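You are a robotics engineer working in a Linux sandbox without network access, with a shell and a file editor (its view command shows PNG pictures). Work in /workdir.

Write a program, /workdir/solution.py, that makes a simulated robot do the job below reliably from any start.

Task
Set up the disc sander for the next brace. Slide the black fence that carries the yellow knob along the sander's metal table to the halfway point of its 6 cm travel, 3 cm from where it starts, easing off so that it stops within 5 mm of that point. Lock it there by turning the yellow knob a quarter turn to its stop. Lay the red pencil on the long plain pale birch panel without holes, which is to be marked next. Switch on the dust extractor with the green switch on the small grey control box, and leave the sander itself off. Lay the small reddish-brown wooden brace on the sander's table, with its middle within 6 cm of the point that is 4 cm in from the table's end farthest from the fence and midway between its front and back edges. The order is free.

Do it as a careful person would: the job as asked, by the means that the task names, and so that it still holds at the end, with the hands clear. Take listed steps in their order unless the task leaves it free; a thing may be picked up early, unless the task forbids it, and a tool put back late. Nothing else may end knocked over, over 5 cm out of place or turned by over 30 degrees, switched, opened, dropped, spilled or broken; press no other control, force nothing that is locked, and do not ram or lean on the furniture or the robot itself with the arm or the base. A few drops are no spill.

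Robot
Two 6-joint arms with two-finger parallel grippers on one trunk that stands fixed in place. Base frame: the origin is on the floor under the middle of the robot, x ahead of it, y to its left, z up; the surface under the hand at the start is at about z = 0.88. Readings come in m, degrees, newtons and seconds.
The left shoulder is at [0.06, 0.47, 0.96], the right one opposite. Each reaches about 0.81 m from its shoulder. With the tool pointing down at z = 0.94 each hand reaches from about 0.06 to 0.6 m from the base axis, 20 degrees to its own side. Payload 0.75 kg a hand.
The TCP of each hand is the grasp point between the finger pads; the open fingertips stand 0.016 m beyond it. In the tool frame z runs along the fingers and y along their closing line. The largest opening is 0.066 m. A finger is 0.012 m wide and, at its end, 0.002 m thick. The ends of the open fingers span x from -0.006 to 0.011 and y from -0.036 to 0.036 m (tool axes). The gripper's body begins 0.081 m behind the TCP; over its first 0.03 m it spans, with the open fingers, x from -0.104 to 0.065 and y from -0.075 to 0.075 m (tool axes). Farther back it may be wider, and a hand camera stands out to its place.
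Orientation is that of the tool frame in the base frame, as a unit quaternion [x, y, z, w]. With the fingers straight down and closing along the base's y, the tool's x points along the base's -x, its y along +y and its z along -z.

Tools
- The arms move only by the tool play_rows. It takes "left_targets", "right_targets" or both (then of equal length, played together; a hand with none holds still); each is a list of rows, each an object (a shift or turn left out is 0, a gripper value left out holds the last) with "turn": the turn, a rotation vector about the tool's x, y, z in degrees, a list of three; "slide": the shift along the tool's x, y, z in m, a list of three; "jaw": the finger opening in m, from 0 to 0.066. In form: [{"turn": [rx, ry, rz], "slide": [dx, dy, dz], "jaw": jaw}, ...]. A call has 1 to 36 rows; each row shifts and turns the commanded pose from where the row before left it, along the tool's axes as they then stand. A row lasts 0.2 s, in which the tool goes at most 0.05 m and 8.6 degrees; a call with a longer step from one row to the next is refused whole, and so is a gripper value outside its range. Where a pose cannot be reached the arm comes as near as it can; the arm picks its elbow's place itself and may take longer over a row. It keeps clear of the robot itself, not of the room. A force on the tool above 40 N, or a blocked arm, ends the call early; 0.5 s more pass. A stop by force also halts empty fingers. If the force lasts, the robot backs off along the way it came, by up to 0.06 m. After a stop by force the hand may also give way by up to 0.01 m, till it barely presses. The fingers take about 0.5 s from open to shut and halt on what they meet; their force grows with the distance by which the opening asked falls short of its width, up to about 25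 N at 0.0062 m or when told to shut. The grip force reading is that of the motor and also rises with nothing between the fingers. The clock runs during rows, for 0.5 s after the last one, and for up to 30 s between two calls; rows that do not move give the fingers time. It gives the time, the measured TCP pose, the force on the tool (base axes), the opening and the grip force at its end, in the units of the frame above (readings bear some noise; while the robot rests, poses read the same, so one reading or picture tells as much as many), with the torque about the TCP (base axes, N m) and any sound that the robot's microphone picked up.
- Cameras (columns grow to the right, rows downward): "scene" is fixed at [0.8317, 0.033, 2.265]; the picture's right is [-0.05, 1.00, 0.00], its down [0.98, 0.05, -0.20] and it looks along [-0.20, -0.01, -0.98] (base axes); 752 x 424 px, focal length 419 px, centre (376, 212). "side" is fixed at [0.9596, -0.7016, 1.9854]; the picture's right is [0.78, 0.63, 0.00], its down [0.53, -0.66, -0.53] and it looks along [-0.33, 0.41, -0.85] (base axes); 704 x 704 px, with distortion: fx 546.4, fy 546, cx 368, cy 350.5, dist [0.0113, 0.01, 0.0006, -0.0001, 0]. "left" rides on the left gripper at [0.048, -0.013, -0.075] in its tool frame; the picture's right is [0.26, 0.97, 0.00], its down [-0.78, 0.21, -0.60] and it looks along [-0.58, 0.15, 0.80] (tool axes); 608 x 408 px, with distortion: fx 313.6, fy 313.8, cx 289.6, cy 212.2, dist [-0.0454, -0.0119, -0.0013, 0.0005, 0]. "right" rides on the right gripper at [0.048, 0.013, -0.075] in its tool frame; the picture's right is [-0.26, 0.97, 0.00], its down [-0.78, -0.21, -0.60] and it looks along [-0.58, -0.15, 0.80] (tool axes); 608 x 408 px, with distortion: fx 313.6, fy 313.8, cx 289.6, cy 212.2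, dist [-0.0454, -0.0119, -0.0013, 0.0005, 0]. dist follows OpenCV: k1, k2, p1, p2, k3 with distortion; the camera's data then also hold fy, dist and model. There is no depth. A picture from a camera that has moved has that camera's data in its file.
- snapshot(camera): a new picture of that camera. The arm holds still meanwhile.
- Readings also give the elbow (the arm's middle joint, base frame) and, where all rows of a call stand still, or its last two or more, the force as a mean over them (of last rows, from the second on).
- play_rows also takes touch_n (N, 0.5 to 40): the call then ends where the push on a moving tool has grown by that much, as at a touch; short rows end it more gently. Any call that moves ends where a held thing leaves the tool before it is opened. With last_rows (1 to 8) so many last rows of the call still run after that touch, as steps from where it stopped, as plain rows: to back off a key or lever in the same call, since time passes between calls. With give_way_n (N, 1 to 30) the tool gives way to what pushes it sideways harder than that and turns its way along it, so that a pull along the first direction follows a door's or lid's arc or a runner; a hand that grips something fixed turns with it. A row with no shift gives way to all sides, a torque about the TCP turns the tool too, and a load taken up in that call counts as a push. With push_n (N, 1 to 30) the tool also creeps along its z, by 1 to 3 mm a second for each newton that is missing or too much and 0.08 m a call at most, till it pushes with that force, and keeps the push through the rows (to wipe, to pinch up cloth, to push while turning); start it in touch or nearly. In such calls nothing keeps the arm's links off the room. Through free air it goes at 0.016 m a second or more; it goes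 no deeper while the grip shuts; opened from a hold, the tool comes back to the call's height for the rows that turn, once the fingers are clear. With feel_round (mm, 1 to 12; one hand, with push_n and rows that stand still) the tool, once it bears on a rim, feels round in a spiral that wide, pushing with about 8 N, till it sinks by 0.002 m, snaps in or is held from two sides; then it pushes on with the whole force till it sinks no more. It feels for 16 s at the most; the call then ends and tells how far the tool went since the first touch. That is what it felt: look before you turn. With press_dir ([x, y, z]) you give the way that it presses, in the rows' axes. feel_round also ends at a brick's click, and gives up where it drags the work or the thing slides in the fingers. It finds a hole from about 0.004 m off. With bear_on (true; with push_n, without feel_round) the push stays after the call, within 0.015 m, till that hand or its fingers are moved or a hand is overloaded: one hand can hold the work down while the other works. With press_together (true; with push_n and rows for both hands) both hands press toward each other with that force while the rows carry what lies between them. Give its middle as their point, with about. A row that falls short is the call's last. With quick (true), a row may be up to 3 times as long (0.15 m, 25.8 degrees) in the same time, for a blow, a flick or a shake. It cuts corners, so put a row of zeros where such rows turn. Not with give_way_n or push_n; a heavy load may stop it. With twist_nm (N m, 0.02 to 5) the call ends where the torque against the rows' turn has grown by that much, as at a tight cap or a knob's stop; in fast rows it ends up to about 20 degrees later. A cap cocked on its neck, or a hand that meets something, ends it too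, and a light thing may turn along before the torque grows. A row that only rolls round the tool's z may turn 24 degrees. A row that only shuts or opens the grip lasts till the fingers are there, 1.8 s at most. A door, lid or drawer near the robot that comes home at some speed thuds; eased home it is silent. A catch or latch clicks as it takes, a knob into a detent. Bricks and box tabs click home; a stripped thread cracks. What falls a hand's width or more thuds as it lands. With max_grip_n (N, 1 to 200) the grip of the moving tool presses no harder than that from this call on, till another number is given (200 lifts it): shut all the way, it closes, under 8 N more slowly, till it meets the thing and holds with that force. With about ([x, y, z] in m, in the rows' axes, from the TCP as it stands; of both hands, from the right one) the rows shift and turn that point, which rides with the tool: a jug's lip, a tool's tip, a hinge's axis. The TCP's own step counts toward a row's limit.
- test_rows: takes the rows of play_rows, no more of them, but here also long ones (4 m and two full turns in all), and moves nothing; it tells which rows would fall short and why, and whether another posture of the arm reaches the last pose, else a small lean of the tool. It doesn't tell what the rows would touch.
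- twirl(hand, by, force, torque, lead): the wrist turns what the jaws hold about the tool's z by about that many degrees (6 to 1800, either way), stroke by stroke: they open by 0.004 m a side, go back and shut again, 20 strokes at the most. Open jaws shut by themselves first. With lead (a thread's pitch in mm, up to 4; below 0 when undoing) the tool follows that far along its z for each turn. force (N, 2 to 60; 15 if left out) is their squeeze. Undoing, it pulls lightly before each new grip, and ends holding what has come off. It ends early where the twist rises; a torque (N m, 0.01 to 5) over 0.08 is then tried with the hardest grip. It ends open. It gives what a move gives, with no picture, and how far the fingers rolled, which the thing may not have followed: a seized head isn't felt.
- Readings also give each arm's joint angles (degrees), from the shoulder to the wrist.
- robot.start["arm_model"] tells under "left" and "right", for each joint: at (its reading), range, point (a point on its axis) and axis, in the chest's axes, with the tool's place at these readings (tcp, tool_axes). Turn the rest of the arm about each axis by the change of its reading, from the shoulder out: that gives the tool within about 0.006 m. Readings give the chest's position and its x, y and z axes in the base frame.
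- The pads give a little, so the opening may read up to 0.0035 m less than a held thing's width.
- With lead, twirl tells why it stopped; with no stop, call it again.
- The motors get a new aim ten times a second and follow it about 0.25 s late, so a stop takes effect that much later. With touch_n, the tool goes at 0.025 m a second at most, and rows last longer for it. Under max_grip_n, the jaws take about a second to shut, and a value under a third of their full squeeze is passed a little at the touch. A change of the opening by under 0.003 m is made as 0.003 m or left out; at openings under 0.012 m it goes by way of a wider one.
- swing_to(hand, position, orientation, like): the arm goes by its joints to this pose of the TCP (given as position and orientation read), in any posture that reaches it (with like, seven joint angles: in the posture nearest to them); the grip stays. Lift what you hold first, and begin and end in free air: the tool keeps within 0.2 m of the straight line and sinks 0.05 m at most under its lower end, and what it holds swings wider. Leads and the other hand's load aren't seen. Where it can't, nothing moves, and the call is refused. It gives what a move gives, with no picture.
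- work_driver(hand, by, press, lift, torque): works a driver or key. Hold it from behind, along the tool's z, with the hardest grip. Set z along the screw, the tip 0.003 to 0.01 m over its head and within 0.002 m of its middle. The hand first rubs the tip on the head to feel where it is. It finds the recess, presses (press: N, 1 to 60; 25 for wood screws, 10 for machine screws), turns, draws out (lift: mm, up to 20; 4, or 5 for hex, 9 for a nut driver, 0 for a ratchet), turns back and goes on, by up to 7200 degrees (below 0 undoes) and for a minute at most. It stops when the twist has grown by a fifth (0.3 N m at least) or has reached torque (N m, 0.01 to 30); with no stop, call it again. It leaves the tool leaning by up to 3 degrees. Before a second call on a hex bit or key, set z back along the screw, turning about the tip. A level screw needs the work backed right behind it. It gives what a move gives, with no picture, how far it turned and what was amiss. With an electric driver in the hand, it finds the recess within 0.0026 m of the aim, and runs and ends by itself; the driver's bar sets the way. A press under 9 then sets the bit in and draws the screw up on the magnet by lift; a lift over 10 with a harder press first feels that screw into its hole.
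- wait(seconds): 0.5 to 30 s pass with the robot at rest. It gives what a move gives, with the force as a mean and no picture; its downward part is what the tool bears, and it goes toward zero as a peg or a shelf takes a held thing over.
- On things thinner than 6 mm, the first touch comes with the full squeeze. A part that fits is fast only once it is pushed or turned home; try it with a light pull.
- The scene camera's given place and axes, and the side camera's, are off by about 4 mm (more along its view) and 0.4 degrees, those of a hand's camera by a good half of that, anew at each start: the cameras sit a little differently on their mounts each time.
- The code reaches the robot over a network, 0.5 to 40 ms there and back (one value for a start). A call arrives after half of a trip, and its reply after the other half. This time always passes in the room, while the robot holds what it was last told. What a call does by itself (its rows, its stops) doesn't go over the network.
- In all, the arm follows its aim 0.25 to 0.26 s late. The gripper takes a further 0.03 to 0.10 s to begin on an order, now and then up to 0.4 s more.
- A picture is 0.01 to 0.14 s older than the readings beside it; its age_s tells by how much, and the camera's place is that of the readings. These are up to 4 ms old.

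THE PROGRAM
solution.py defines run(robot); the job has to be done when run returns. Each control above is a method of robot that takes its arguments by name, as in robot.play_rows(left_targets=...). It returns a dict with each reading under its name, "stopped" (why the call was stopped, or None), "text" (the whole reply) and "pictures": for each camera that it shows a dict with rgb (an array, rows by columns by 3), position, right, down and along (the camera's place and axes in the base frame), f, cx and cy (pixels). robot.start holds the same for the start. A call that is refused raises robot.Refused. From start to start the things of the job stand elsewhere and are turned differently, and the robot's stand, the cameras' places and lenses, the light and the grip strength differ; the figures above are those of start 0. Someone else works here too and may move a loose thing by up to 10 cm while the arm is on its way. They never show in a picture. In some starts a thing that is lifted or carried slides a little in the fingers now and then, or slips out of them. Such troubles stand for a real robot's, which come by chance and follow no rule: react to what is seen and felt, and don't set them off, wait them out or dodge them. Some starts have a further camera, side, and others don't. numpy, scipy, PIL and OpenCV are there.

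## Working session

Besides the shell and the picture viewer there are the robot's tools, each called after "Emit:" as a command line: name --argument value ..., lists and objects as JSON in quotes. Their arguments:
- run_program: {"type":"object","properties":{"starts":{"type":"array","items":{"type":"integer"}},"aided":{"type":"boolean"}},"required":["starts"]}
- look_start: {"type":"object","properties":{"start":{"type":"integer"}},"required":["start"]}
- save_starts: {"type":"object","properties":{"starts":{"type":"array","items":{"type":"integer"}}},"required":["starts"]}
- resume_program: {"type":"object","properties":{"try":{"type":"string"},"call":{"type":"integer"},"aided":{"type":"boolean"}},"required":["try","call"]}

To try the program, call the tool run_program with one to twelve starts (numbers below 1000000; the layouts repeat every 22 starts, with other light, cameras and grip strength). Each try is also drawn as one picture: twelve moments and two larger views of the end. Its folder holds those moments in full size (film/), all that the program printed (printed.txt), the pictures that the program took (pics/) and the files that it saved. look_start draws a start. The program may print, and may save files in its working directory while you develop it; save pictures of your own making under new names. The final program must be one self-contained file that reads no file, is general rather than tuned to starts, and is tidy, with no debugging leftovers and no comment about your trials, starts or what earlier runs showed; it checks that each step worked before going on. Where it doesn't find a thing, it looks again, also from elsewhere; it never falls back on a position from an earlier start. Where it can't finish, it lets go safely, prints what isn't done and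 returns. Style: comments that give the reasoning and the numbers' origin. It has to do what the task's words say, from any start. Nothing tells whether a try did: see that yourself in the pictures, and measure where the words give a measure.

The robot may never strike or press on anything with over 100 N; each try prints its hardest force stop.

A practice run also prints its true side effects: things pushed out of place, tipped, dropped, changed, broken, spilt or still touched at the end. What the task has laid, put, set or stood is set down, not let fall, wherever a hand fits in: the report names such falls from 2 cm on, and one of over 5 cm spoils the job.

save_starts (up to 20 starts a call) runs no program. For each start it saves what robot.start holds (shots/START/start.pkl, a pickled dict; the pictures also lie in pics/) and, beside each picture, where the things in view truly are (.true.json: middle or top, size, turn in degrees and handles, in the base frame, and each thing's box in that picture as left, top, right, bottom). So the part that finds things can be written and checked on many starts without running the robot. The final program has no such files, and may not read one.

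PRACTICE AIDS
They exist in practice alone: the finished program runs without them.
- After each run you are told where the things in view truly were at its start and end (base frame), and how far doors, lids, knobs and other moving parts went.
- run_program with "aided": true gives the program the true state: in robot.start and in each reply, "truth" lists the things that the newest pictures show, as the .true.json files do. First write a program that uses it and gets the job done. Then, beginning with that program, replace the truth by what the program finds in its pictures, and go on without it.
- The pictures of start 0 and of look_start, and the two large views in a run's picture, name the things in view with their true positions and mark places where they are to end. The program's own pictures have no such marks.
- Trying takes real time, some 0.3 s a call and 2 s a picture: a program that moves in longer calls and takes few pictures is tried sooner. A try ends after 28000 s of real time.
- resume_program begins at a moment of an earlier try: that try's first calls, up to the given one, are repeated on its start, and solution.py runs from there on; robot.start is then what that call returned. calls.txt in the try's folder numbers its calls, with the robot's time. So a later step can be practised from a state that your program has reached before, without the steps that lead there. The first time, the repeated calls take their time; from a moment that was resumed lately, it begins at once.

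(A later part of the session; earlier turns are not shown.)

```bash
cd /workdir/runs; for d in 024_*; do grep -A30 '^DROP brace' $d/log.txt | grep -m2 '^#[0-9]* . bra' | cut -c1-170; done; grep '^#[0-9]' 024_start19/log.txt | sed -n 4,16p | cut -c1-130; cd ../dev; python3 - <<'EOF'
import cv2,numpy as np,re
d='/workdir/runs/024_start19'
t=open(d+'/log.txt').read().split('DROP brace')[1]
ims=[cv2.imread(f'{d}/fit_{int(n):03d}.jpg') for n in re.findall(r'^#(\d+) r bra',t,re.M)[:6]]
cv2.imwrite('/tmp/h.png',np.vstack([np.hstack(ims[:3]),np.hstack(ims[3:])]))
EOF
```

```text
#5 r bra ok q [0.65 0.68 0.68 0.68 0.7  0.5  0.78 0.83 0.53] sup [0.85] u 2.6 [ 377.9 -237.1  897.6] [12.1  5.1] d [-14.6   7.9  -3.3]  true [0.379, -0.23, 0.9] 11.0
#6 r bra ok q [0.84 0.84 0.84 0.83] sup [0.85] u 0.9 [ 378.2 -238.4  897.2] [11.8  5. ] d [-0.2 -1.1  0.5]  true [0.379, -0.23, 0.9] 11.0
#6 r bra ok q [0.62 0.5  0.5  0.5  0.51 0.42 0.66 0.45 0.53] sup [0.67] u 2.4 [ 547.8 -214.   895.5] [ 0.6 -0. ] d [-2.4 -0.8 -6.3]  true [0.56, -0.223, 0.899] -2.0
#7 r bra ok q [ 0.74 -0.7  -0.68  0.34] sup [0.76] u 2.5 [ 547.6 -214.3  896. ] [-0.4  0. ] d [-0.2 -1.6 -1.7]  true [0.56, -0.223, 0.899] -2.0
#4 r bra NO q [0.03 0.05 0.05 0.24] sup [0.25] u 0.9 [ 363.2 -295.1  895. ] [0. 0.] d [0. 0. 0.]  true [0.273, -0.463, 0.9] -149.0
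#5 r bra NO q [ 0.28 -0.37  0.    0.25] sup [0.29] u 0.8 [ 475.8 -230.1  895. ] [0. 0.] d [0. 0. 0.]  true [0.273, -0.463, 0.9] -149.0
#5 r bra ok q [0.85 0.85 0.85 0.85] sup [0.86] u 1.3 [ 480.6 -416.4  895.3] [84.  0.] d [-13.4  -4.5   1.4]  true [0.472, -0.418, 0.895] -99.0
#6 r bra ok q [0.87 0.87 0.87 0.7 ] sup [0.88] u 1.9 [ 479.1 -416.2  895.4] [82.8  0. ] d [-0.4 -3.9  0.7]  true [0.472, -0.418, 0.895] -99.0
#5 r bra ok q [0.74 0.74 0.74 0.74] sup [0.75] u 1.6 [ 488.  -215.1  895.3] [-52.6  -0. ] d [ 3.9 10.6 -4.2]  true [0.485, -0.215, 0.9] 127.0
#6 r bra ok q [0.69 0.69 0.69 0.72 0.74 0.32 0.62 0.39 0.41] sup [0.77] u 3.5 [ 486.7 -210.9  895.4] [-52.   -0.1] d [-1.1 -1.9 -0.2]  true [0.485, -0.215, 0.9] 127.0
#5 r bra ok q [0.88 0.88 0.88 0.87] sup [0.88] u 1.4 [ 428.6 -356.   895.1] [78.4  0. ] d [ 6.3  7.  -2.8]  true [0.425, -0.364, 0.895] 76.0
#6 r bra ok q [0.87 0.87 0.87 0.69] sup [0.88] u 2.1 [ 430.6 -356.5  895.3] [77.9  0. ] d [ 0.  -3.  -1.5]  true [0.425, -0.364, 0.895] 76.0
#4 r bra NO q [0.03 0.05 0.05 0.24] sup [0.25] u 0.9 [ 363.2 -295.1  895. ] [0. 0.] d [0. 0. 0.]  true [0.273, -0.463, 0.9] -149.0
#5 r bra NO q [ 0.28 -0.37  0.    0.25] sup [0.29] u 0.8 [ 475.8 -230.1  895. ] [0. 0.] d [0. 0. 0.]  true [0.273, -0.463, 0.9] -1
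#6 r bra NO q [ 0.08 -0.1  -0.11  0.4 ] sup [0.42] u 2.4 [ 410.1 -470.1  895. ] [0. 0.] d [0. 0. 0.]  true [0.273, -0.463, 0.9] -1
#7 r bra NO q [0.04 0.09 0.   0.28] sup [0.28] u 1.3 [ 540.1 -470.1  895. ] [0. 0.] d [0. 0. 0.]  true [0.273, -0.463, 0.9] -149.0
#8 r bra NO q [0.18 0.06 0.09 0.54] sup [0.57] u 2.8 [ 235.1 -167.   895. ] [0. 0.] d [0. 0. 0.]  true [0.273, -0.463, 0.9] -149.0
#9 r bra NO q [ 0.05 -0.02 -0.02  0.42] sup [0.43] u 1.4 [300.1 -54.4 895. ] [0. 0.] d [0. 0. 0.]  true [0.273, -0.463, 0.9] -149.
#10 l bra NO q [0.11 0.02 0.03 0.11] sup [0.12] u 1.8 [363.2 294.9 895. ] [0. 0.] d [0. 0. 0.]  true [0.273, -0.463, 0.9] -149.0
#11 l bra NO q [0.11 0.08 0.08 0.34] sup [0.34] u 0.7 [475.8 229.9 895. ] [0. 0.] d [0. 0. 0.]  true [0.273, -0.463, 0.9] -149.0
#12 l bra NO q [0.46 0.21 0.19 0.57] sup [0.57] u 0.9 [410.1 469.9 895. ] [0. 0.] d [0. 0. 0.]  true [0.273, -0.463, 0.9] -149.0
#13 l bra NO q [0.56 0.2  0.2  0.58] sup [0.59] u 0.9 [540.1 469.9 895. ] [0. 0.] d [0. 0. 0.]  true [0.273, -0.463, 0.9] -149.0
#14 l bra NO q [0.12 0.08 0.08 0.36] sup [0.37] u 0.8 [235.1 166.8 895. ] [0. 0.] d [0. 0. 0.]  true [0.273, -0.463, 0.9] -149.0
#15 l bra NO q [ 0.01 -0.14 -0.14  0.37] sup [0.37] u 1.1 [300.1  54.2 895. ] [0. 0.] d [0. 0. 0.]  true [0.273, -0.463, 0.9] -149
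#16 r bra NO q [0.03 0.04 0.04 0.24] sup [0.25] u 0.8 [ 363.2 -295.1  895. ] [0. 0.] d [0. 0. 0.]  true [0.273, -0.463, 0.9] -149.
```

View /tmp/h.png

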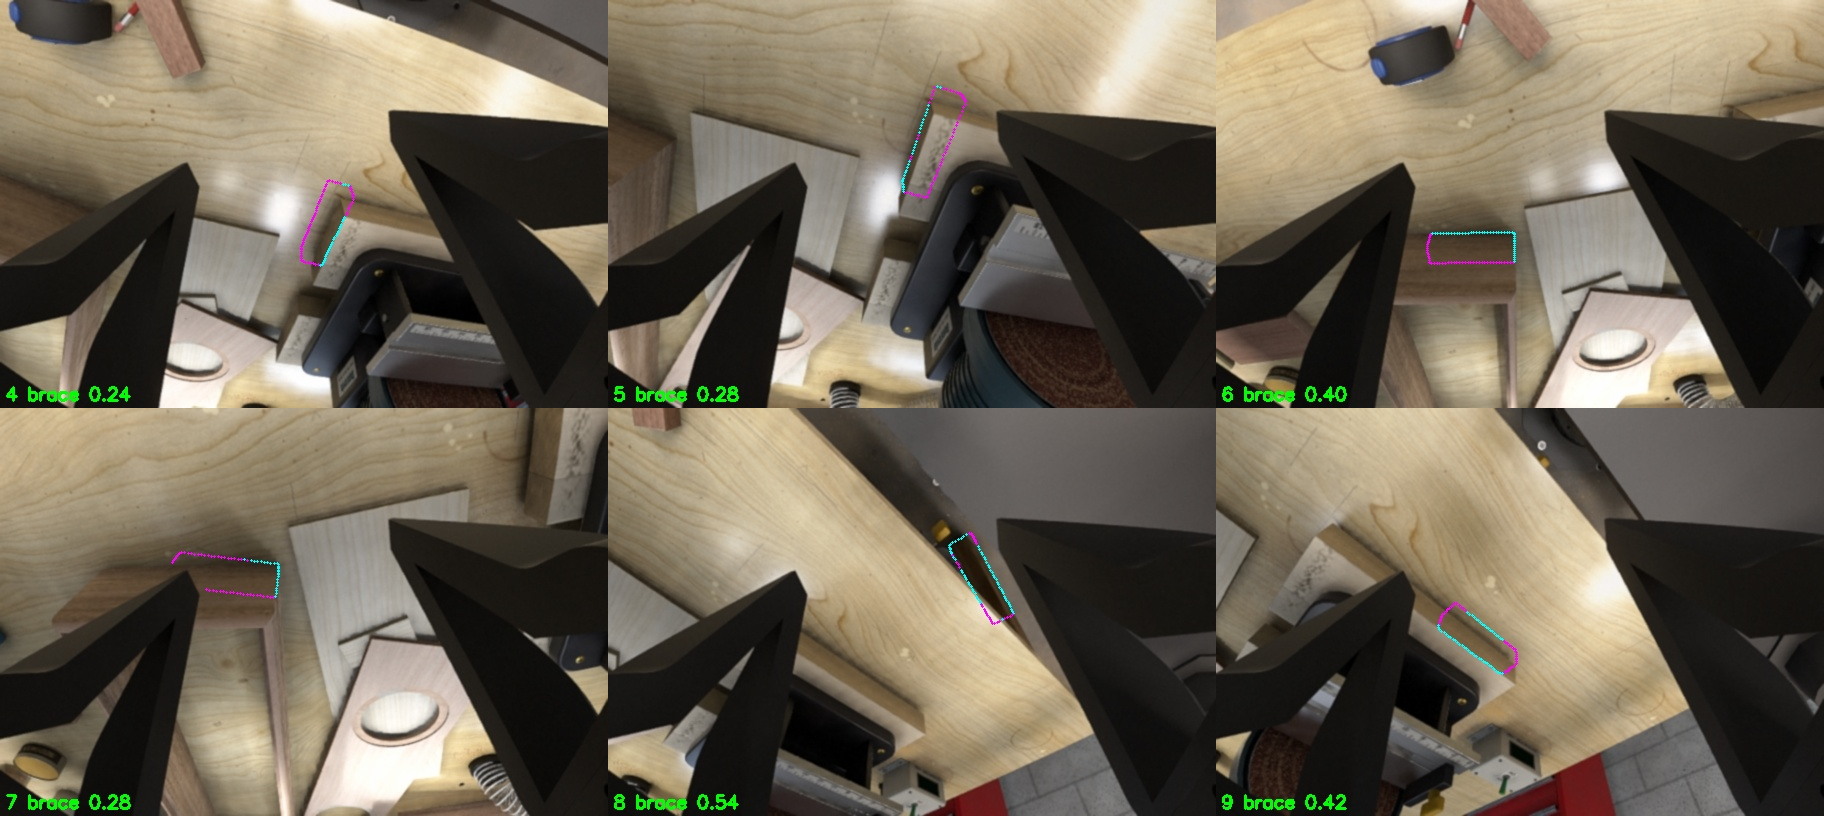

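```bash
cd /workdir/dev; wc -l src/*.py; cat build.sh; cat src/p6.py
```

```text
  137 src/p1.py
  121 src/p2.py
  293 src/p3.py
  172 src/p4.py
  295 src/p5.py
  290 src/p6.py
  438 src/p7.py
 1746 total
#!/bin/bash
# build.sh [tail]  -> dev/main.py (clean) and solution.py (with an optional development tail)
cd /workdir/dev; cat src/p*.py > main.py
if [ -n "$1" ]; then cat main.py "$@" > ../solution.py; fi
# --------------------------------------------------------------------------- the workshop

# Points on the gripper's body (its extent is the description's) and on the wrist behind it.
BODY = np.vstack([lattice(np.linspace(-0.104, 0.065, 8), spread(0.075, 7), (-0.081, -0.125)),
                  lattice((-0.035, 0.035), (-0.035, 0.035), (-0.16, -0.2, -0.24))])


def finger_points(gap):
    corners = np.stack([finger_corners(gap, side).reshape(2, 4, 3) for side in (-1, 1)], 1)
    return np.vstack([(corners[0] + share * (corners[1] - corners[0])).reshape(-1, 3)
                      for share in np.linspace(0, 1, 6)])


class Workshop:
    """The arms, what is known about the things, and the means to look and to get about."""
    CLUTTER_TOP = BENCH + 0.11      # a single picture gives no heights; taken as a hand high
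    CELL = 0.005

    def __init__(self, robot):
        self.robot, self.belief = robot, Belief()
        self.troubles = (Failed, robot.Refused, ValueError)     # the last is a fit that can't be solved
        self.arms = [Arm(robot, name, self.belief) for name in ('left', 'right')]
        self.sander, self.box, self.panel = Sander(), ControlBox(), Panel()
        self.brace, self.pencil = Brace(), Pencil()
        self.things = (self.sander, self.box, self.panel, self.brace, self.pencil)
        # The part of the bench that lies before the robot and within its reach.
        self.middle, self.extent = np.array([0.52, 0.0]), np.array([0.3, 0.75])
        for thing in self.things:
            self.belief.reset(thing.name, *thing.first_state())
        self.located, self.dropped = set(), set()
        self.clutter = None

    def frame(self, thing):
        return thing.frame(self.belief)

    def height_under(self, place):
        """The top of what a loose thing would lie on here: the panel, or else the bench."""
        if self.panel in self.located:
            x, y, _ = apply(inv(self.frame(self.panel)), [*place, 0])
            if -0.06 < x < 0.54 and abs(y) < 0.098:
                return self.panel.height(self.belief)
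        return BENCH

    def put(self, belief, thing, x, y, yaw, floor=None):
        """Note a thing as found by its colours: to about 12 mm and 8 degrees."""
        if floor is None:
            floor = self.height_under((x, y)) if thing.loose else BENCH
        belief.reset(thing.name, (x, y, floor + thing.above_bench, yaw), (0.012, 0.012, 0.001, 8))

    def forget(self, thing):
        self.located.discard(thing)
        if thing.loose:
            self.belief.reset(thing.name, [0], [0.1], first=4)      # till seen otherwise, it lies flat

    def mask_for(self, view, thing, height):
        """The pixels in which to look for a thing at this height.

        The sander's table hides what is lower, and its disc is as brown as the brace.
        """
        if thing is self.sander or self.sander not in self.located:
            return view.clear
        to_camera = inv(view.camera(self.belief)) @ self.frame(self.sander)
        boxes = [self.sander.disc] if height > ALOFT else self.sander.solids[:3]
        return view.without(*[apply(to_camera, box.corners()) for box in boxes])

    # ----- looking

    def overview(self, things, picture=None):
        """Look for things in the scene camera's picture, and note what else stands on the bench."""
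        view = View(picture or self.robot.snapshot(camera='scene')['pictures']['scene'])
        for thing in things:
            self.forget(thing)
            regions, finds = [(BENCH, self.middle, self.extent)], []
            if thing in self.dropped and self.sander in self.located:
                x, y, z = apply(self.frame(self.sander), self.sander.table.centre + (0, 0, self.sander.table.half[2]))
                regions.append((z, np.array([x, y]), self.sander.table.half[:2]))
            for floor, middle, extent in regions:
                self.put(self.belief, thing, *middle, 0, floor)
                finds.append((*search(view, self.belief, thing, self.mask_for(view, thing, floor), middle, extent, thing.yaws), floor))
            score, *place, floor = max(finds)
            self.put(self.belief, thing, *place, floor if floor > ALOFT else None)
            if score > thing.sure:
                self.located.add(thing)
        self.map_clutter(view)

    def map_clutter(self, view):
        """How far each spot of the bench is from anything unknown: what is darker and less yellow."""
        to_camera = inv(view.given_pose)
        xs, ys = (middle + np.arange(-extent, extent, self.CELL) for middle, extent in zip(self.middle, self.extent))
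        cells = lattice(xs, ys, [BENCH])
        known = [apply(self.frame(thing), Box(box.centre, box.half + 0.012).corners())
                 for thing in self.located for box in thing.solids]
        known += [apply(arm.tool(), np.vstack([BODY, finger_points(WIDE_OPEN)])) for arm in self.arms]
        pixels = view.pixels(apply(to_camera, cells))
        seen = sample(view.without(*[apply(to_camera, corners) for corners in known]), pixels) > 0.99
        colours = sample(view.log, pixels)
        bench = np.median(colours[seen & (colours @ DARK < np.percentile(colours[seen] @ DARK, 30))], 0)
        clutter = seen & ((colours - bench) @ (DARK + 4 * RED - 2 * YELLOW) > 0.85)     # shadows stay under 0.7
        clutter = cv2.morphologyEx(clutter.reshape(len(xs), -1).astype(np.uint8), cv2.MORPH_OPEN, np.ones((3, 3)))
        clutter[:3] = 0         # the bench's own front edge
        self.clutter = self.CELL * cv2.distanceTransform(1 - clutter, cv2.DIST_L2, 5)

    def look(self, arm, thing, reach=0.08):
        """Measure the thing in a picture of this hand. A loose one may have been moved by `reach`."""
        view, known = arm.snapshot(), thing in self.located
        x, y, z, yaw = self.belief[thing.name][:4]
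        mask, yaws = self.mask_for(view, thing, z), thing.yaws + (yaw if thing.loose else 0)

        def sighted(belief):
            """The belief with the thing put where its colours show."""
            _, *place = search(view, belief, thing, mask, np.array([x, y]), reach, yaws)
            anew = belief.copy()
            self.put(anew, thing, *place, z - thing.above_bench if z > ALOFT else None)
            return anew

        def fit(belief, start=None):
            return Fit(belief, view, thing, mask, start and thing.frame(start))

        anew = sighted(self.belief)
        best = max((fit(self.belief, start) for start in (None, anew, anew)), key=Fit.quality)
        # Other guesses: it lies elsewhere, or it or its parts stand otherwise.
        if thing.loose or not known:
            best = better(best, [fit(anew, anew)])
        if best.quality() < 0.72 and (known or not thing.loose):
            rivals = []
            for mean, sigma in thing.settings(self.belief):
                guess = (self.belief if known else anew).copy()
                guess.reset(thing.name, mean, sigma, first=4)
                if thing.loose:
                    guess = sighted(guess)
                    guess.loosen(thing.name, (0, 0, 0.005, 0, 0))
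                rivals.append(fit(guess, guess if thing.loose else None))
            best = better(best, rivals)
        # True matches reach 0.7 to 0.9, chance ones about 0.5, and more where a wide area was searched.
        if best.quality() < (0.6 if known else 0.7):
            return False
        best.update(self.belief)
        self.located.add(thing)
        return True

    def viewpoints(self, arm, thing, near, backs):
        """Joint angles from which the thing shows, best first; all are close to the pose `near`."""
        points, options = thing.key_points(self.belief), []
        for back, shift, tip, side in itertools.product(backs, (0, 0.03, 0.06), (0, -15, 15, -30), (0, -0.03, 0.03)):
            tool = near @ pose(turn=(0, tip, 0)) @ pose((shift, side, -back))
            cost = 3 * (1 - arm.sight(tool, points)) + 2 * (shift + abs(side) + abs(back - backs[0])) + abs(tip) / 150
            options.append((cost, tool))
        found = 0
        for _, tool in sorted(options, key=lambda option: option[0]):
            joints = arm.reach(tool, spare=0.02)
            if joints is not None and self.room(tool, WIDE_OPEN) > 0.02:
                yield joints
                found += 1
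                if found > 20:
                    return

    def inspect(self, arm, thing, near, backs=(0.08, 0.11, 0.14), reach=0.08):
        """Go and measure the thing; where one picture doesn't do, try from two other places."""
        for joints in itertools.islice(self.viewpoints(arm, thing, near, backs), 0, None, 8):
            self.travel(arm, joints, WIDE_OPEN)
            if self.look(arm, thing, reach):
                return True
        return False

    def measure(self, arm, thing, near, backs, reach=0.08):
        if not self.inspect(arm, thing, near, backs, reach):
            self.forget(thing)
            raise Failed(f'the {thing.name} does not show where it should be')

    def sweep(self, thing):
        """Last resort: each hand looks down on the bench from several places."""
        for arm in sorted(self.arms, key=lambda arm: norm(arm.chain.shoulder[:2] - self.belief[thing.name][:2])):
            inward = -np.sign(arm.chain.shoulder[1])
            for heading, radius in itertools.product((30, 0, 60), (0.25, 0.38)):
                way = level(*arm.chain.shoulder[:2], 0, inward * heading)
                tool = way @ tool_pose((radius, 0, BENCH + 0.28), 0, 0)
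                joints = arm.reach(tool)
                if joints is None or self.room(tool, WIDE_OPEN) < 0.02:
                    continue
                self.travel(arm, joints, WIDE_OPEN)
                self.forget(thing)
                self.put(self.belief, thing, *apply(way, (radius + 0.1, 0, 0))[:2], 0, BENCH)
                if self.look(arm, thing, 0.3):
                    return
            self.park(arm)
        self.forget(thing)
        raise Failed(f'the {thing.name} is nowhere to be seen')

    def find(self, thing):
        """Make sure that there is a place to go to: from the scene camera, or else from the hands'."""
        if thing not in self.located:
            for arm in self.arms:
                self.park(arm)
            self.overview([thing])
        if thing not in self.located:
            self.sweep(thing)

    # ----- getting about

    def room(self, tool, gap, but=None, load=None):
        """The least distance from the hand to anything. `but` is the thing the fingers are after."""
        fingers, body = apply(tool, finger_points(gap)), apply(tool, BODY)
        if load is not None:
            body = np.vstack([body, apply(tool, load)])
        points = np.vstack([fingers, body])
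        least = (points if but is None else body)[:, 2].min() - BENCH
        for thing in self.located:
            frames = thing.frames(self.belief)
            for part, box in [(0, box) for box in thing.solids] + thing.blinds():
                least = min(least, box.distance(apply(inv(frames[part]), body if thing is but else points)).min())
        cells = (points[:, :2] - self.middle + self.extent) / self.CELL
        cells = np.clip(np.rint(cells).astype(int), 0, np.array(self.clutter.shape) - 1)
        beside, above = self.clutter[cells[:, 0], cells[:, 1]], points[:, 2] - self.CLUTTER_TOP
        return min(least, np.where(beside > 0, np.hypot(beside, np.maximum(above, 0)), above).min())

    def detours(self, arm, end, other):
        """Stops near one end of a way: above it, toward the other end or the shoulder, or tucked in."""
        tool = arm.true_pose(end, self.belief)
        inward, onward = (unit((place - tool[:3, 3]) * (1, 1, 0))
                          for place in (arm.chain.shoulder, arm.chain.pose(other)[:3, 3]))
        shifts = [(0, 0, rise) for rise in (0.05, 0.12, 0.19, 0.23)]
        shifts += [(0, 0, rise) + aside for rise in (0.015, 0.04) for aside in (0.07 * inward, 0.14 * onward)]
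        yield np.r_[end[0], arm.home[1:5], end[5]]
        for shift in shifts:
            # Farther in toward the shoulder, where the reach demands it.
            options = (arm.reach(moved(tool, shift + back * inward), end) for back in np.arange(0, 0.2, 0.02))
            yield from itertools.islice((joints for joints in options if joints is not None), 1)

    def route(self, arm, start, goal, gap, load=None):
        """The stops of the easiest clear way between two postures; if none is clear, of the least tight one."""
        outs, ins = ([[]] + [[joints] for joints in self.detours(arm, *ends)] for ends in ((start, goal), (goal, start)))
        ends = [arm.true_pose(joints, self.belief) for joints in (start, goal)]
        rooms = [self.room(tool, gap, load=load) for tool in ends]

        @functools.cache
        def lack(a, b):
            # A margin of 20 to 30 mm covers the arm's errors and its sway. An end may itself be
            # closer to something than that; from there the way must gain 1 mm in every 10.
            a, b, worst = np.array(a), np.array(b), 0.0
            for share in np.linspace(0, 1, int(np.abs(b - a).max() / 4) + 3):
                tool = arm.true_pose(a + share * (b - a), self.belief)
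                near_ends = [room - 0.004 + 0.1 * norm((tool - end)[:3, 3]) for room, end in zip(rooms, ends)]
                worst = max(worst, min(0.03 if load is None else 0.02, *near_ends) - self.room(tool, gap, load=load))
            return worst

        def effort(stops):
            # Short and low ways first: what slips from the fingers should not fall far, nor off the bench's front.
            places = np.array([arm.chain.pose(joints)[:3, 3] for joints in stops])
            length = norm(np.diff(places, axis=0), axis=1).sum() + 0.03 * len(stops)
            return length + (places[:, 2].max() if load is None else 4 * (places[:, 2].max() - places[:, 0].min()))

        best = (np.inf, None)
        for stops in sorted(([start, *a, *b, goal] for a in outs for b in ins), key=effort):
            legs = [(tuple(a), tuple(b)) for a, b in zip(stops, stops[1:])]
            if all(lack(*leg) < best[0] for leg in legs):
                best = (max(lack(*leg) for leg in legs), stops)
            if best[0] == 0:
                break
        return best[1][1:]

    def travel(self, arm, goal, jaw=None, load=None):
        for joints in self.route(arm, arm.joints(), goal, max(arm.gap(), jaw or 0), load):
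            arm.swing(joints, 0.03 if load is None else 0.02, jaw)

    def park(self, arm):
        if np.abs(arm.joints() - arm.home).max() > 5:
            self.travel(arm, arm.home, WIDE_OPEN)

    def let_go(self, arm, width):
        """Open just enough, and draw the fingers back along themselves."""
        arm.grip(max(width, arm.gap()))
        arm.move(arm.tool() @ pose((0, 0, -0.04)))

    def clear_hands(self):
        """Bring both hands home from wherever a step ended. Friction alone can stop a move, so try again."""
        for arm in self.arms:
            for _ in range(4):
                try:
                    if self.room(arm.tool(), arm.gap()) < 0.015:
                        self.let_go(arm, min(max(arm.gap() + 0.008, 0.024), WIDE_OPEN))
                except self.troubles as trouble:
                    print(trouble)
                try:
                    self.park(arm)
                    arm.anchor(arm.home)
                    break
                except self.troubles as trouble:
                    print(trouble)
```

```bash
cd /workdir/dev; cat src/p7.py
```

```text
# ------------------------------------------------------------------------------- the job

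class Job(Workshop):
    TRAVEL = 0.030          # half of the fence's 6 cm
    NEAR = 0.0038           # of the 5 mm allowed, the rest is kept for the error of measuring
    QUARTER = 90

    def __init__(self, robot):
        super().__init__(robot)
        self.set_down = set()       # things that the hand laid where they are, and that didn't fall there

    # ----- fence and knob

    def knob_grip(self, stance, travel, turn):
        """The pose that holds the wing by its flat sides, with the tool's axis through its middle.

        The knob is too far for a hand from straight above. A leaning hand turns it by
        rolling alone, the wing pivoting between the pads as in a universal joint.
        """
        heading, tilt, first_roll = stance
        sander = self.frame(self.sander)
        wing = sander @ level(0, -travel, 0, -turn)
        tool = tool_pose(wing[:3, 3], heading, tilt)
        x, y, _ = tool[:3, :3].T @ wing[:3, 0]
        # The roll grows with the turn; of its two solutions, take the one that goes on from the first.
        roll = first_roll + turn + wrap(np.degrees(np.arctan2(y, x)) - first_roll - turn, 180)
        # The tips go 7 mm past the wing's middle, which keeps them off the fence below.
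        return tool @ pose(turn=(0, 0, roll)) @ pose((0, 0, 0.007 - TIP))

    def knob_stance(self, arms):
        """The arm, and its least lean that reaches, with which the pads lie flattest on the wing."""
        knob, options = self.frame(self.sander)[:3, 3], []
        for arm in arms:
            x, y, _ = knob - arm.chain.shoulder
            heading = np.degrees(np.arctan2(y, x))
            # The camera is to be on the near side, where it sees the table, halfway through the turn.
            first_roll = wrap(heading - self.belief[self.sander.name][3] + 45, 180) - 45
            for tilt in range(10, 60, 2):
                stance = (heading, tilt, first_roll)
                grips = [self.knob_grip(stance, self.TRAVEL * (turn > 0), turn) for turn in (0, 1, 45, 105)]
                if all(arm.reach(grip, spare=0.028) is not None for grip in grips):
                    askew = np.mean([abs(grip[2, 1]) for grip in grips[:3]])
                    options.append((askew + max(0, tilt - 50) / 20, arm, stance))
                    break
        if not options:
            raise Failed('the knob is out of reach')
        return min(options, key=first)[1:]

    def setting(self):
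        """The fence's travel and the knob's turn."""
        return self.belief[self.sander.name][4:]

    def expect(self, travel, turn):
        self.belief.reset(self.sander.name, (travel, turn), (0.004, 12), first=4)

    def take_knob(self, arm, stance):
        def grip():
            return self.knob_grip(stance, *self.setting())

        self.travel(arm, self.need(arm, grip() @ pose((0, 0, -0.04))), WIDE_OPEN)
        self.look(arm, self.sander)
        # Once the wing is turned across the fence, a wide opening would set the lower finger on it.
        # Narrower, the fingers may touch the wing and are led by it: no more nudging then.
        opening, within = (0.028, 0.002) if self.setting()[1] < 30 else (0.022, None)
        arm.move(grip() @ pose((0, 0, -0.018)), 0.005, opening, within=0.003)
        arm.move(grip(), 0.003, within=within)
        # The wing is 8 mm thick; leaning pads stand up to 19 mm apart on it and its stem.
        if not 0.003 < arm.grip(0) < 0.021:
            raise Failed('the fingers missed the knob')

    def watch_fence(self, arm):
        """Measure the setting with the knob in hand. The fingers may hide its wing, but not table and fence."""
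        belief, view = self.belief.copy(), arm.snapshot()
        belief.loosen(arm.name, np.r_[[0.5] * 6, [0.001] * 3, [0] * 6])     # the load bends the arm, for now
        fit = max((Fit(belief, view, self.sander, view.clear) for _ in range(3)), key=lambda fit: fit.support[:2].min())
        if fit.support[:2].min() > 0.55:
            fit.update(belief)
            self.expect(*belief[self.sander.name][4:])
        return self.setting()

    def ease_fence(self, arm, within):
        """Slide the held fence to its mark in ever shorter steps, with a look after each.

        Each step adds to the last command, so it also takes up the slack in the joints.
        """
        along, slack = -self.frame(self.sander)[:3, 1], 0.0
        for _ in range(7):
            travel, turn = self.watch_fence(arm)
            miss, start = self.TRAVEL - travel, arm.tool()
            if abs(miss) < within or abs(slack) > 0.01:     # more slack than that, and the lock has taken
                return
            step = np.sign(miss) * max(abs(miss) - 0.004, 0.7 * abs(miss))
            if abs(step) > 0.01:
                arm.move(moved(start, step * along), 0.002)
            else:
                arm.nudge(step * along)
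            went = (arm.tool() - start)[:3, 3] @ along
            slack += (step - went) * (abs(step) <= 0.01)
            self.expect(travel + went, turn)

    def work_knob(self, arm, stance):
        """Slide and lock in one hold, since every new grip would shift the loose fence by some millimetres.

        Returns whether the knob's stop was felt.
        """
        self.take_knob(arm, stance)

        def roll_for(turn):
            return self.need(arm, self.knob_grip(stance, self.TRAVEL, turn))[5]

        def turn_to(turn):
            self.expect(self.setting()[0], np.clip(turn, 0, self.QUARTER))
            arm.roll(roll_for(turn) - arm.joints()[5])

        # The pads give, so the wing trails the hand by 10 to 20 degrees: the hand turns past each stop.
        travel, turn = self.setting()
        if turn < 60 or abs(travel - self.TRAVEL) > self.NEAR:
            if turn > 20:
                turn_to(-10)
            self.ease_fence(arm, 0.0012)
            # Most of the nudge that turning gives the fence comes early, while it can still be put right.
            turn_to(40)
            self.ease_fence(arm, 0.002)
        for beyond in (14, 20, 26):
            turn_to(self.QUARTER + beyond)
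            # A knob that still turns holds the wrist back by up to 1.4 degrees; 1.9 are about 0.5 N m.
            felt = abs(arm.command[5] - arm.joints()[5]) > 1.9
            if self.watch_fence(arm)[1] > self.QUARTER - 4 and felt:
                break
        self.let_go(arm, 0.024)
        return felt

    def set_fence(self):
        self.find(self.sander)
        arm, stance = self.knob_stance(self.arms)
        # Seen from afar and from two sides, the sander gives away this arm's errors.
        for turn, backs in ((45, (0.15, 0.18, 0.12)), (90, (0.09, 0.12))):
            self.inspect(arm, self.sander, self.knob_grip(stance, self.setting()[0], turn), backs)
        stance, felt = self.knob_stance([arm])[1], False
        for attempt in itertools.count():
            self.measure(arm, self.sander, self.knob_grip(stance, *self.setting()), (0.06, 0.09, 0.12))
            travel, turn = self.setting()
            # The turn is seen only to about 4 degrees, so the stop must also have been felt, or tried twice.
            if abs(travel - self.TRAVEL) < self.NEAR and turn > self.QUARTER - 5 and (felt or attempt > 1):
                return
            if attempt == 4:
                raise Failed('the fence does not stay at its mark, or the knob does not reach its stop')
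            felt = self.work_knob(arm, stance)

    # ----- extractor switch

    def lever_grip(self, tilt, lean):
        """The pose that pinches the lever's head from left and right, so it can pivot in the pads."""
        head = apply(self.frame(self.box) @ pose(turn=(0, lean, 0)), (0, 0, 0.027))
        return tool_pose(head, self.belief[self.box.name][3], tilt) @ pose((-0.004, 0, 0.008 - TIP))

    def lever_stance(self, arms):
        for tilt, arm in itertools.product(range(10, 60, 2), arms):
            if arm.reach(self.lever_grip(tilt, self.box.OFF), spare=0.05) is not None:
                return arm, tilt
        raise Failed('the switch is out of reach')

    def switch_on(self):
        self.find(self.box)
        arm, tilt = self.lever_stance(self.arms)
        for _ in range(4):
            # From straight ahead the lever's lean hardly shows, so it is also seen from the side.
            views = [self.inspect(arm, self.box, self.lever_grip(tilt, 0) @ pose(turn=(0, 0, roll))) for roll in (70, 0)]
            if not any(views):
                self.forget(self.box)
                raise Failed('the control box does not show clearly')
            lean = self.belief[self.box.name][4]
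            if lean < 0:        # it rests only at its two stops
                return
            tilt = self.lever_stance([arm])[1]
            self.travel(arm, self.need(arm, self.lever_grip(tilt, lean) @ pose((0, 0, -0.04))), WIDE_OPEN)
            self.look(arm, self.box)
            arm.move(self.lever_grip(tilt, lean), 0.005, jaw=0.03, within=0.002)
            if arm.grip(0) > 0.003:
                self.belief.reset(self.box.name, [0], [22], first=4)
                start, front = arm.tool(), -self.frame(self.box)[:3, 0]
                # It snaps home past the middle of its 20 mm stroke; a stiff one holds the soft arm back.
                for stroke in (0.02, 0.006, 0.006, 0.006):
                    arm.draw(stroke * front)
                    if (arm.tool() - start)[:3, 3] @ front > 0.015:
                        break
            self.let_go(arm, 0.03)
        raise Failed('the lever does not stay on')

    def need(self, arm, tool):
        joints = arm.reach(tool, spare=0.002)
        if joints is None:
            raise Failed(f'the {arm.name} arm cannot reach')
        return joints

    # ----- brace and pencil

    def grips(self, thing):
        """Ways to hold a long thing across its middle: (cost, the tool's pose in its frame)."""
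        for heading, tilt, (along, aside) in itertools.product((0, 180), thing.tilts, thing.grip_places):
            tool = tool_pose((along, aside, 0), heading, tilt) @ pose((-0.004, 0, -0.01))      # the pads' middle
            lowest = apply(tool, finger_corners(0, 1))[:, 2].min()
            rise = thing.tip_height - thing.above_bench - lowest
            yield abs(tilt) / 30 + abs(along) / 0.02 + abs(aside) / 0.007, tool @ pose((0, 0, rise / tool[2, 2]))

    def brace_goal(self):
        """4 cm in from the table's end that is far from the fence, midway across."""
        table = self.sander.table
        return self.frame(self.sander) @ pose(table.centre + (0, 0.04 - table.half[1], table.half[2] + self.brace.above_bench))

    def brace_rests(self):
        # Along the table is the tidiest. Turned, it is kept 15 mm from the disc and moved toward the front.
        for turn, inward in itertools.product((0, 15, -15, 30, -30, 45, -45, 60, -60), (0.015, 0)):
            half_across = 0.06 * abs(np.sin(np.radians(turn))) + 0.015
            shift = min(-0.005, 0.039 - half_across)
            overhang = max(0, half_across - shift - 0.05)
            yield abs(turn) / 40 + 20 * (overhang + 0.015 - inward), self.brace_goal() @ level(shift, inward, 0, 90 + turn)

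    def pencil_rests(self):
        # Only the panel's near end is bare and in reach. Across it, a little askew, the pencil has most margin.
        for turn, along in itertools.product((15, -15, 0, 30, -30), (0, -0.015)):
            yield abs(abs(turn) - 15) / 30 - along * 30, self.frame(self.panel) @ level(along, 0, self.pencil.above_bench, 90 + turn)

    def bench_rests(self, thing):
        """Bare spots of the bench close to the thing, and a hand's width from its front edge."""
        place, outline = self.frame(thing)[:2, 3], thing.outline()
        for *shift, yaw in lattice(spread(0.15, 7), spread(0.15, 7), (0, 45, 90, 135)):
            rest = level(*(place + shift), BENCH + thing.above_bench, yaw)
            points = apply(rest, outline)
            if points[:, 0].min() > self.middle[0] - self.extent[0] + 0.08:
                # Tried 25 mm up, so that the bench itself doesn't count as near.
                room = self.room(rest @ tool_pose((0, 0, 0.025), 0, 0), thing.opening, thing, outline)
                if room > 0.022 and all(self.height_under(point[:2]) == BENCH for point in points):
                    yield 10 * norm(shift), rest

    def in_place(self, thing):
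        if thing is self.brace:
            offset = (inv(self.brace_goal()) @ self.frame(thing))[:3, 3]
            return norm(offset[:2]) < 0.05 and abs(offset[2]) < 0.008       # 6 cm are allowed
        ends = apply(inv(self.frame(self.panel)) @ self.frame(thing), thing.marks)
        return ends[:, 0].min() > -0.055 and np.abs(ends[:, 1]).max() < 0.093

    def strain(self, arm, tool, thing):
        """The cost of working at this pose: next to none with room around the hand and reach to spare."""
        if arm.reach(tool, spare=0.015) is None or arm.reach(self.above(arm, tool), spare=0.008) is None:
            return np.inf
        stretched = arm.reach(tool, spare=0.03) is None
        # Raised a little, so that the top which the thing lies on doesn't count as too near.
        room = min(self.room(at, thing.opening, thing) for at in (moved(tool, (0, 0, 0.007)), self.above(arm, tool)))
        # A fingertip that came down on the panel's edge would close above what lies beside the panel.
        tips = apply(tool, lattice([0.004], spread(thing.opening / 2 + 0.005, 2), [TIP]))
        perched = any(self.height_under(tip[:2]) > tip[2] + 0.005 for tip in tips)
        return 0.5 * stretched + 3 * perched + 100 * max(0, 0.015 - room) + 200 * max(0, -room)

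    def above(self, arm, tool):
        """35 mm over a pose, and a little toward the shoulder to save reach."""
        inward = unit((arm.chain.shoulder - tool[:3, 3]) * (1, 1, 0))
        return moved(tool, 0.008 * inward + (0, 0, 0.035))

    def best_rest(self, arm, thing, grip, rests):
        """The cheapest rest, either end first; the less the wrist must roll to get there, the better."""
        roll = self.need(arm, self.frame(thing) @ grip)[5]
        options = []
        for (cost, rest), flip in itertools.product(rests, (0, 180)):
            rest = rest @ level(0, 0, 0, flip)
            cost += self.strain(arm, rest @ grip, thing)
            options.append((cost + (cost < np.inf and abs(self.need(arm, rest @ grip)[5] - roll) / 300), rest))
        return min(options, key=first)

    def best_grip(self, thing, arms, rests):
        """The arm and grip that suit both where the thing lies and where it is to lie: (cost, arm, grip)."""
        best = (np.inf, None, None)
        options = [(cost + self.strain(arm, self.frame(thing) @ grip, thing), arm, grip)
                   for arm in arms for cost, grip in self.grips(thing)]
        for cost, arm, grip in sorted(options, key=first):
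            if cost < best[0]:
                best = min(best, (cost + self.best_rest(arm, thing, grip, rests)[0], arm, grip), key=first)
        return best

    def plan(self, thing, arms, rests):
        """Arm, grip and rests. Where no one grip does well, the thing goes to the open bench first."""
        best = (*self.best_grip(thing, arms, rests), rests)
        if best[0] > 6:     # with room all round, the costs add up to 4 at most
            spots = sorted(self.bench_rests(thing), key=first)[:12]
            cost, arm, grip = self.best_grip(thing, arms, spots) if spots else best[:3]
            best = min(best, (cost + 3, arm, grip, spots), key=first)
        if best[0] == np.inf:
            self.forget(thing)     # it may have been mistaken for something else
            raise Failed(f'no grip on the {thing.name} is within reach')
        return best[1:]

    def pick(self, arm, thing, goals):
        """Take the thing, having looked once more from close by; it may have been moved meanwhile."""
        for _ in range(4):
            _, grip, rests = self.plan(thing, [arm], goals)
            planned = self.frame(thing) @ grip
            self.measure(arm, thing, planned, (0.11, 0.14, 0.08), reach=0.14)
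            if norm(pose_miss(self.frame(thing) @ grip, planned) * (1, 1, 1, 0.1, 0.1, 0.1)) > 0.025:
                continue
            planned = self.frame(thing) @ grip
            self.travel(arm, self.need(arm, self.above(arm, planned)), WIDE_OPEN)
            if self.look(arm, thing, 0.14) and norm(pose_miss(self.frame(thing) @ grip, planned)[:3]) < 0.01:
                break
        else:
            raise Failed(f'the {thing.name} does not stay where it is seen')
        rest = self.best_rest(arm, thing, grip, rests)[1]
        self.lower(arm, self.frame(thing) @ grip, thing.opening)
        arm.grip(0)
        if not self.holds(arm, thing):
            raise Failed(f'the fingers missed the {thing.name}')
        self.forget(thing)
        grip[1, 3] = 0      # closing has centred it
        return grip, rest

    def lower(self, arm, tool, jaw=None):
        """Line up in free air, then sink by small steps until the hand touches down or is just past the pose."""
        arm.move(moved(tool, (0, 0, 0.016)), 0.006, jaw, within=0.003)
        arm.move(moved(tool, (0, 0, 0.005)), 0.003)     # heights are known to about 5 mm
        for _ in range(6):
            # Sinking freely, friction reads as up to 9 N upward; at long reach as more, but mostly sideways.
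            force = arm.reading('force')
            if force[2] > 11 + 0.3 * norm(force[:2]):
                arm.send([(arm.command + 2 * arm.joints()) / 3])    # ease off, so that the fingers can slide
                return
            if (arm.tool() - tool)[2, 3] < 0:
                return
            arm.nudge((0, 0, -0.002))

    def holds(self, arm, thing):
        # The pads may read up to 3.5 mm less than the thing is thick.
        return -0.005 < arm.gap() - 2 * thing.body.half[1] < 0.004

    def slide_in_hand(self, arm, thing, grip):
        """How far the held thing has slid, in the tool's axes. Any tipping is undone as it is set down."""
        belief, view = self.belief.copy(), arm.snapshot()
        belief.reset(Held.name, np.zeros(4), (0.01, 0.001, 0.01, 10))
        fit = max((Fit(belief, view, Held(view, thing, grip), view.clear) for _ in range(3)), key=Fit.quality)
        if fit.quality() > 0.6:
            fit.update(belief)
        return belief[Held.name][:3]

    def carry(self, arm, thing, grip, rest):
        """Set the held thing down at its rest; if the way there stays blocked, where it came from."""
        load = apply(inv(grip), thing.outline())
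        load = np.vstack([load, load + (0, 0, 0.02)])       # room for it to slide down in the fingers
        origin = self.frame(thing)
        for place in (rest, rest, rest, origin, origin, None):
            if place is None:       # as a last resort, straight down from where it is
                place = arm.tool() @ inv(grip)
                place[2, 3] = origin[2, 3]
            self.put(self.belief, thing, *place[:2, 3], turn_of(place)[2], place[2, 3] - thing.above_bench)
            try:
                if (arm.tool() @ inv(grip))[2, 3] < origin[2, 3] + 0.015:
                    arm.move(self.above(arm, arm.tool()), 0.008)
                self.travel(arm, self.need(arm, self.above(arm, place @ grip)), load=load)
                # The pencil is held at the very tips, so it can't slide outward and still be there.
                slide = self.slide_in_hand(arm, thing, grip) if thing is self.brace else np.zeros(3)
                self.lower(arm, place @ grip @ pose(-slide))
                break
            except self.troubles as trouble:
                print(f'Carrying the {thing.name}: {trouble}')
                arm.grip(0)
                # A stop just over the place is the thing touching down early.
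                if not self.holds(arm, thing) or norm((place @ grip - arm.tool())[:3, 3]) < 0.012:
                    break
        if not self.holds(arm, thing):
            self.dropped.add(thing)
            raise Failed(f'the {thing.name} slipped out of the fingers')
        self.located.add(thing)
        self.set_down.add(thing)
        arm.grip(thing.opening - 0.006)
        arm.move(self.above(arm, arm.tool()), 0.008)

    def lay(self, thing, base, rests):
        """Lay the thing on the base at one of its rests. One that fell there is taken up and laid anew."""
        def laid():
            if thing not in self.set_down or thing not in self.located:
                return False
            self.measure(arm, thing, place, (0.1, 0.07, 0.13))
            return self.in_place(thing)

        self.find(base)
        self.find(thing)
        goals = list(rests())
        arm, grip, spots = self.plan(thing, self.arms, goals)
        place = self.best_rest(arm, thing, grip, spots)[1] @ grip
        # The base is measured first, while the fingers are empty and out of the picture's way.
        if spots is goals:
            self.measure(arm, base, place, (0.13, 0.1, 0.16))
        if self.in_place(thing) and laid():
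            return
        grip, rest = self.pick(arm, thing, list(rests()))
        self.set_down.discard(thing)
        self.carry(arm, thing, grip, rest)
        place = self.frame(thing) @ grip
        if not laid():
            raise Failed(f'the {thing.name} is not yet in its place')

    def still_there(self, thing):
        """Whether the scene camera shows the thing within 3 cm of where it was laid."""
        view = View(self.robot.snapshot(camera='scene')['pictures']['scene'])
        x, y, z = self.belief[thing.name][:3]
        score = search(view, self.belief, thing, self.mask_for(view, thing, z), np.array([x, y]), 0.03, thing.yaws)[0]
        return score > 0.3      # a bare spot scores about 0.1, the thing 0.5 to 1

    def lay_brace(self):
        self.lay(self.brace, self.sander, self.brace_rests)

    def lay_pencil(self):
        self.lay(self.pencil, self.panel, self.pencil_rests)


def run(robot):
    job = Job(robot)
    job.overview(job.things, robot.start['pictures']['scene'])
    # The brace comes last: on the sander's table it would be in the way at the knob, and could be swept off.
    steps = {'set and lock the fence': (job.set_fence, None),
             'switch on the dust extractor': (job.switch_on, None),
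             'lay the pencil on the birch panel': (job.lay_pencil, job.pencil),
             "lay the brace on the sander's table": (job.lay_brace, job.brace)}
    done = set()
    # Each step begins by looking at how things stand, so it can simply be begun again. Later rounds
    # take up what still failed, as the way may be clearer now, and what has been moved since.
    for name in list(steps) * 3:
        step, thing = steps[name]
        if name in done and thing and not job.still_there(thing):
            done.remove(name)
        for _ in range(2):
            if name not in done:
                try:
                    step()
                    done.add(name)
                except job.troubles as trouble:
                    print(f'Trying to {name}: {trouble}')
                job.clear_hands()
    for name in steps:
        if name not in done:
            print(f'Not done: {name}')
```

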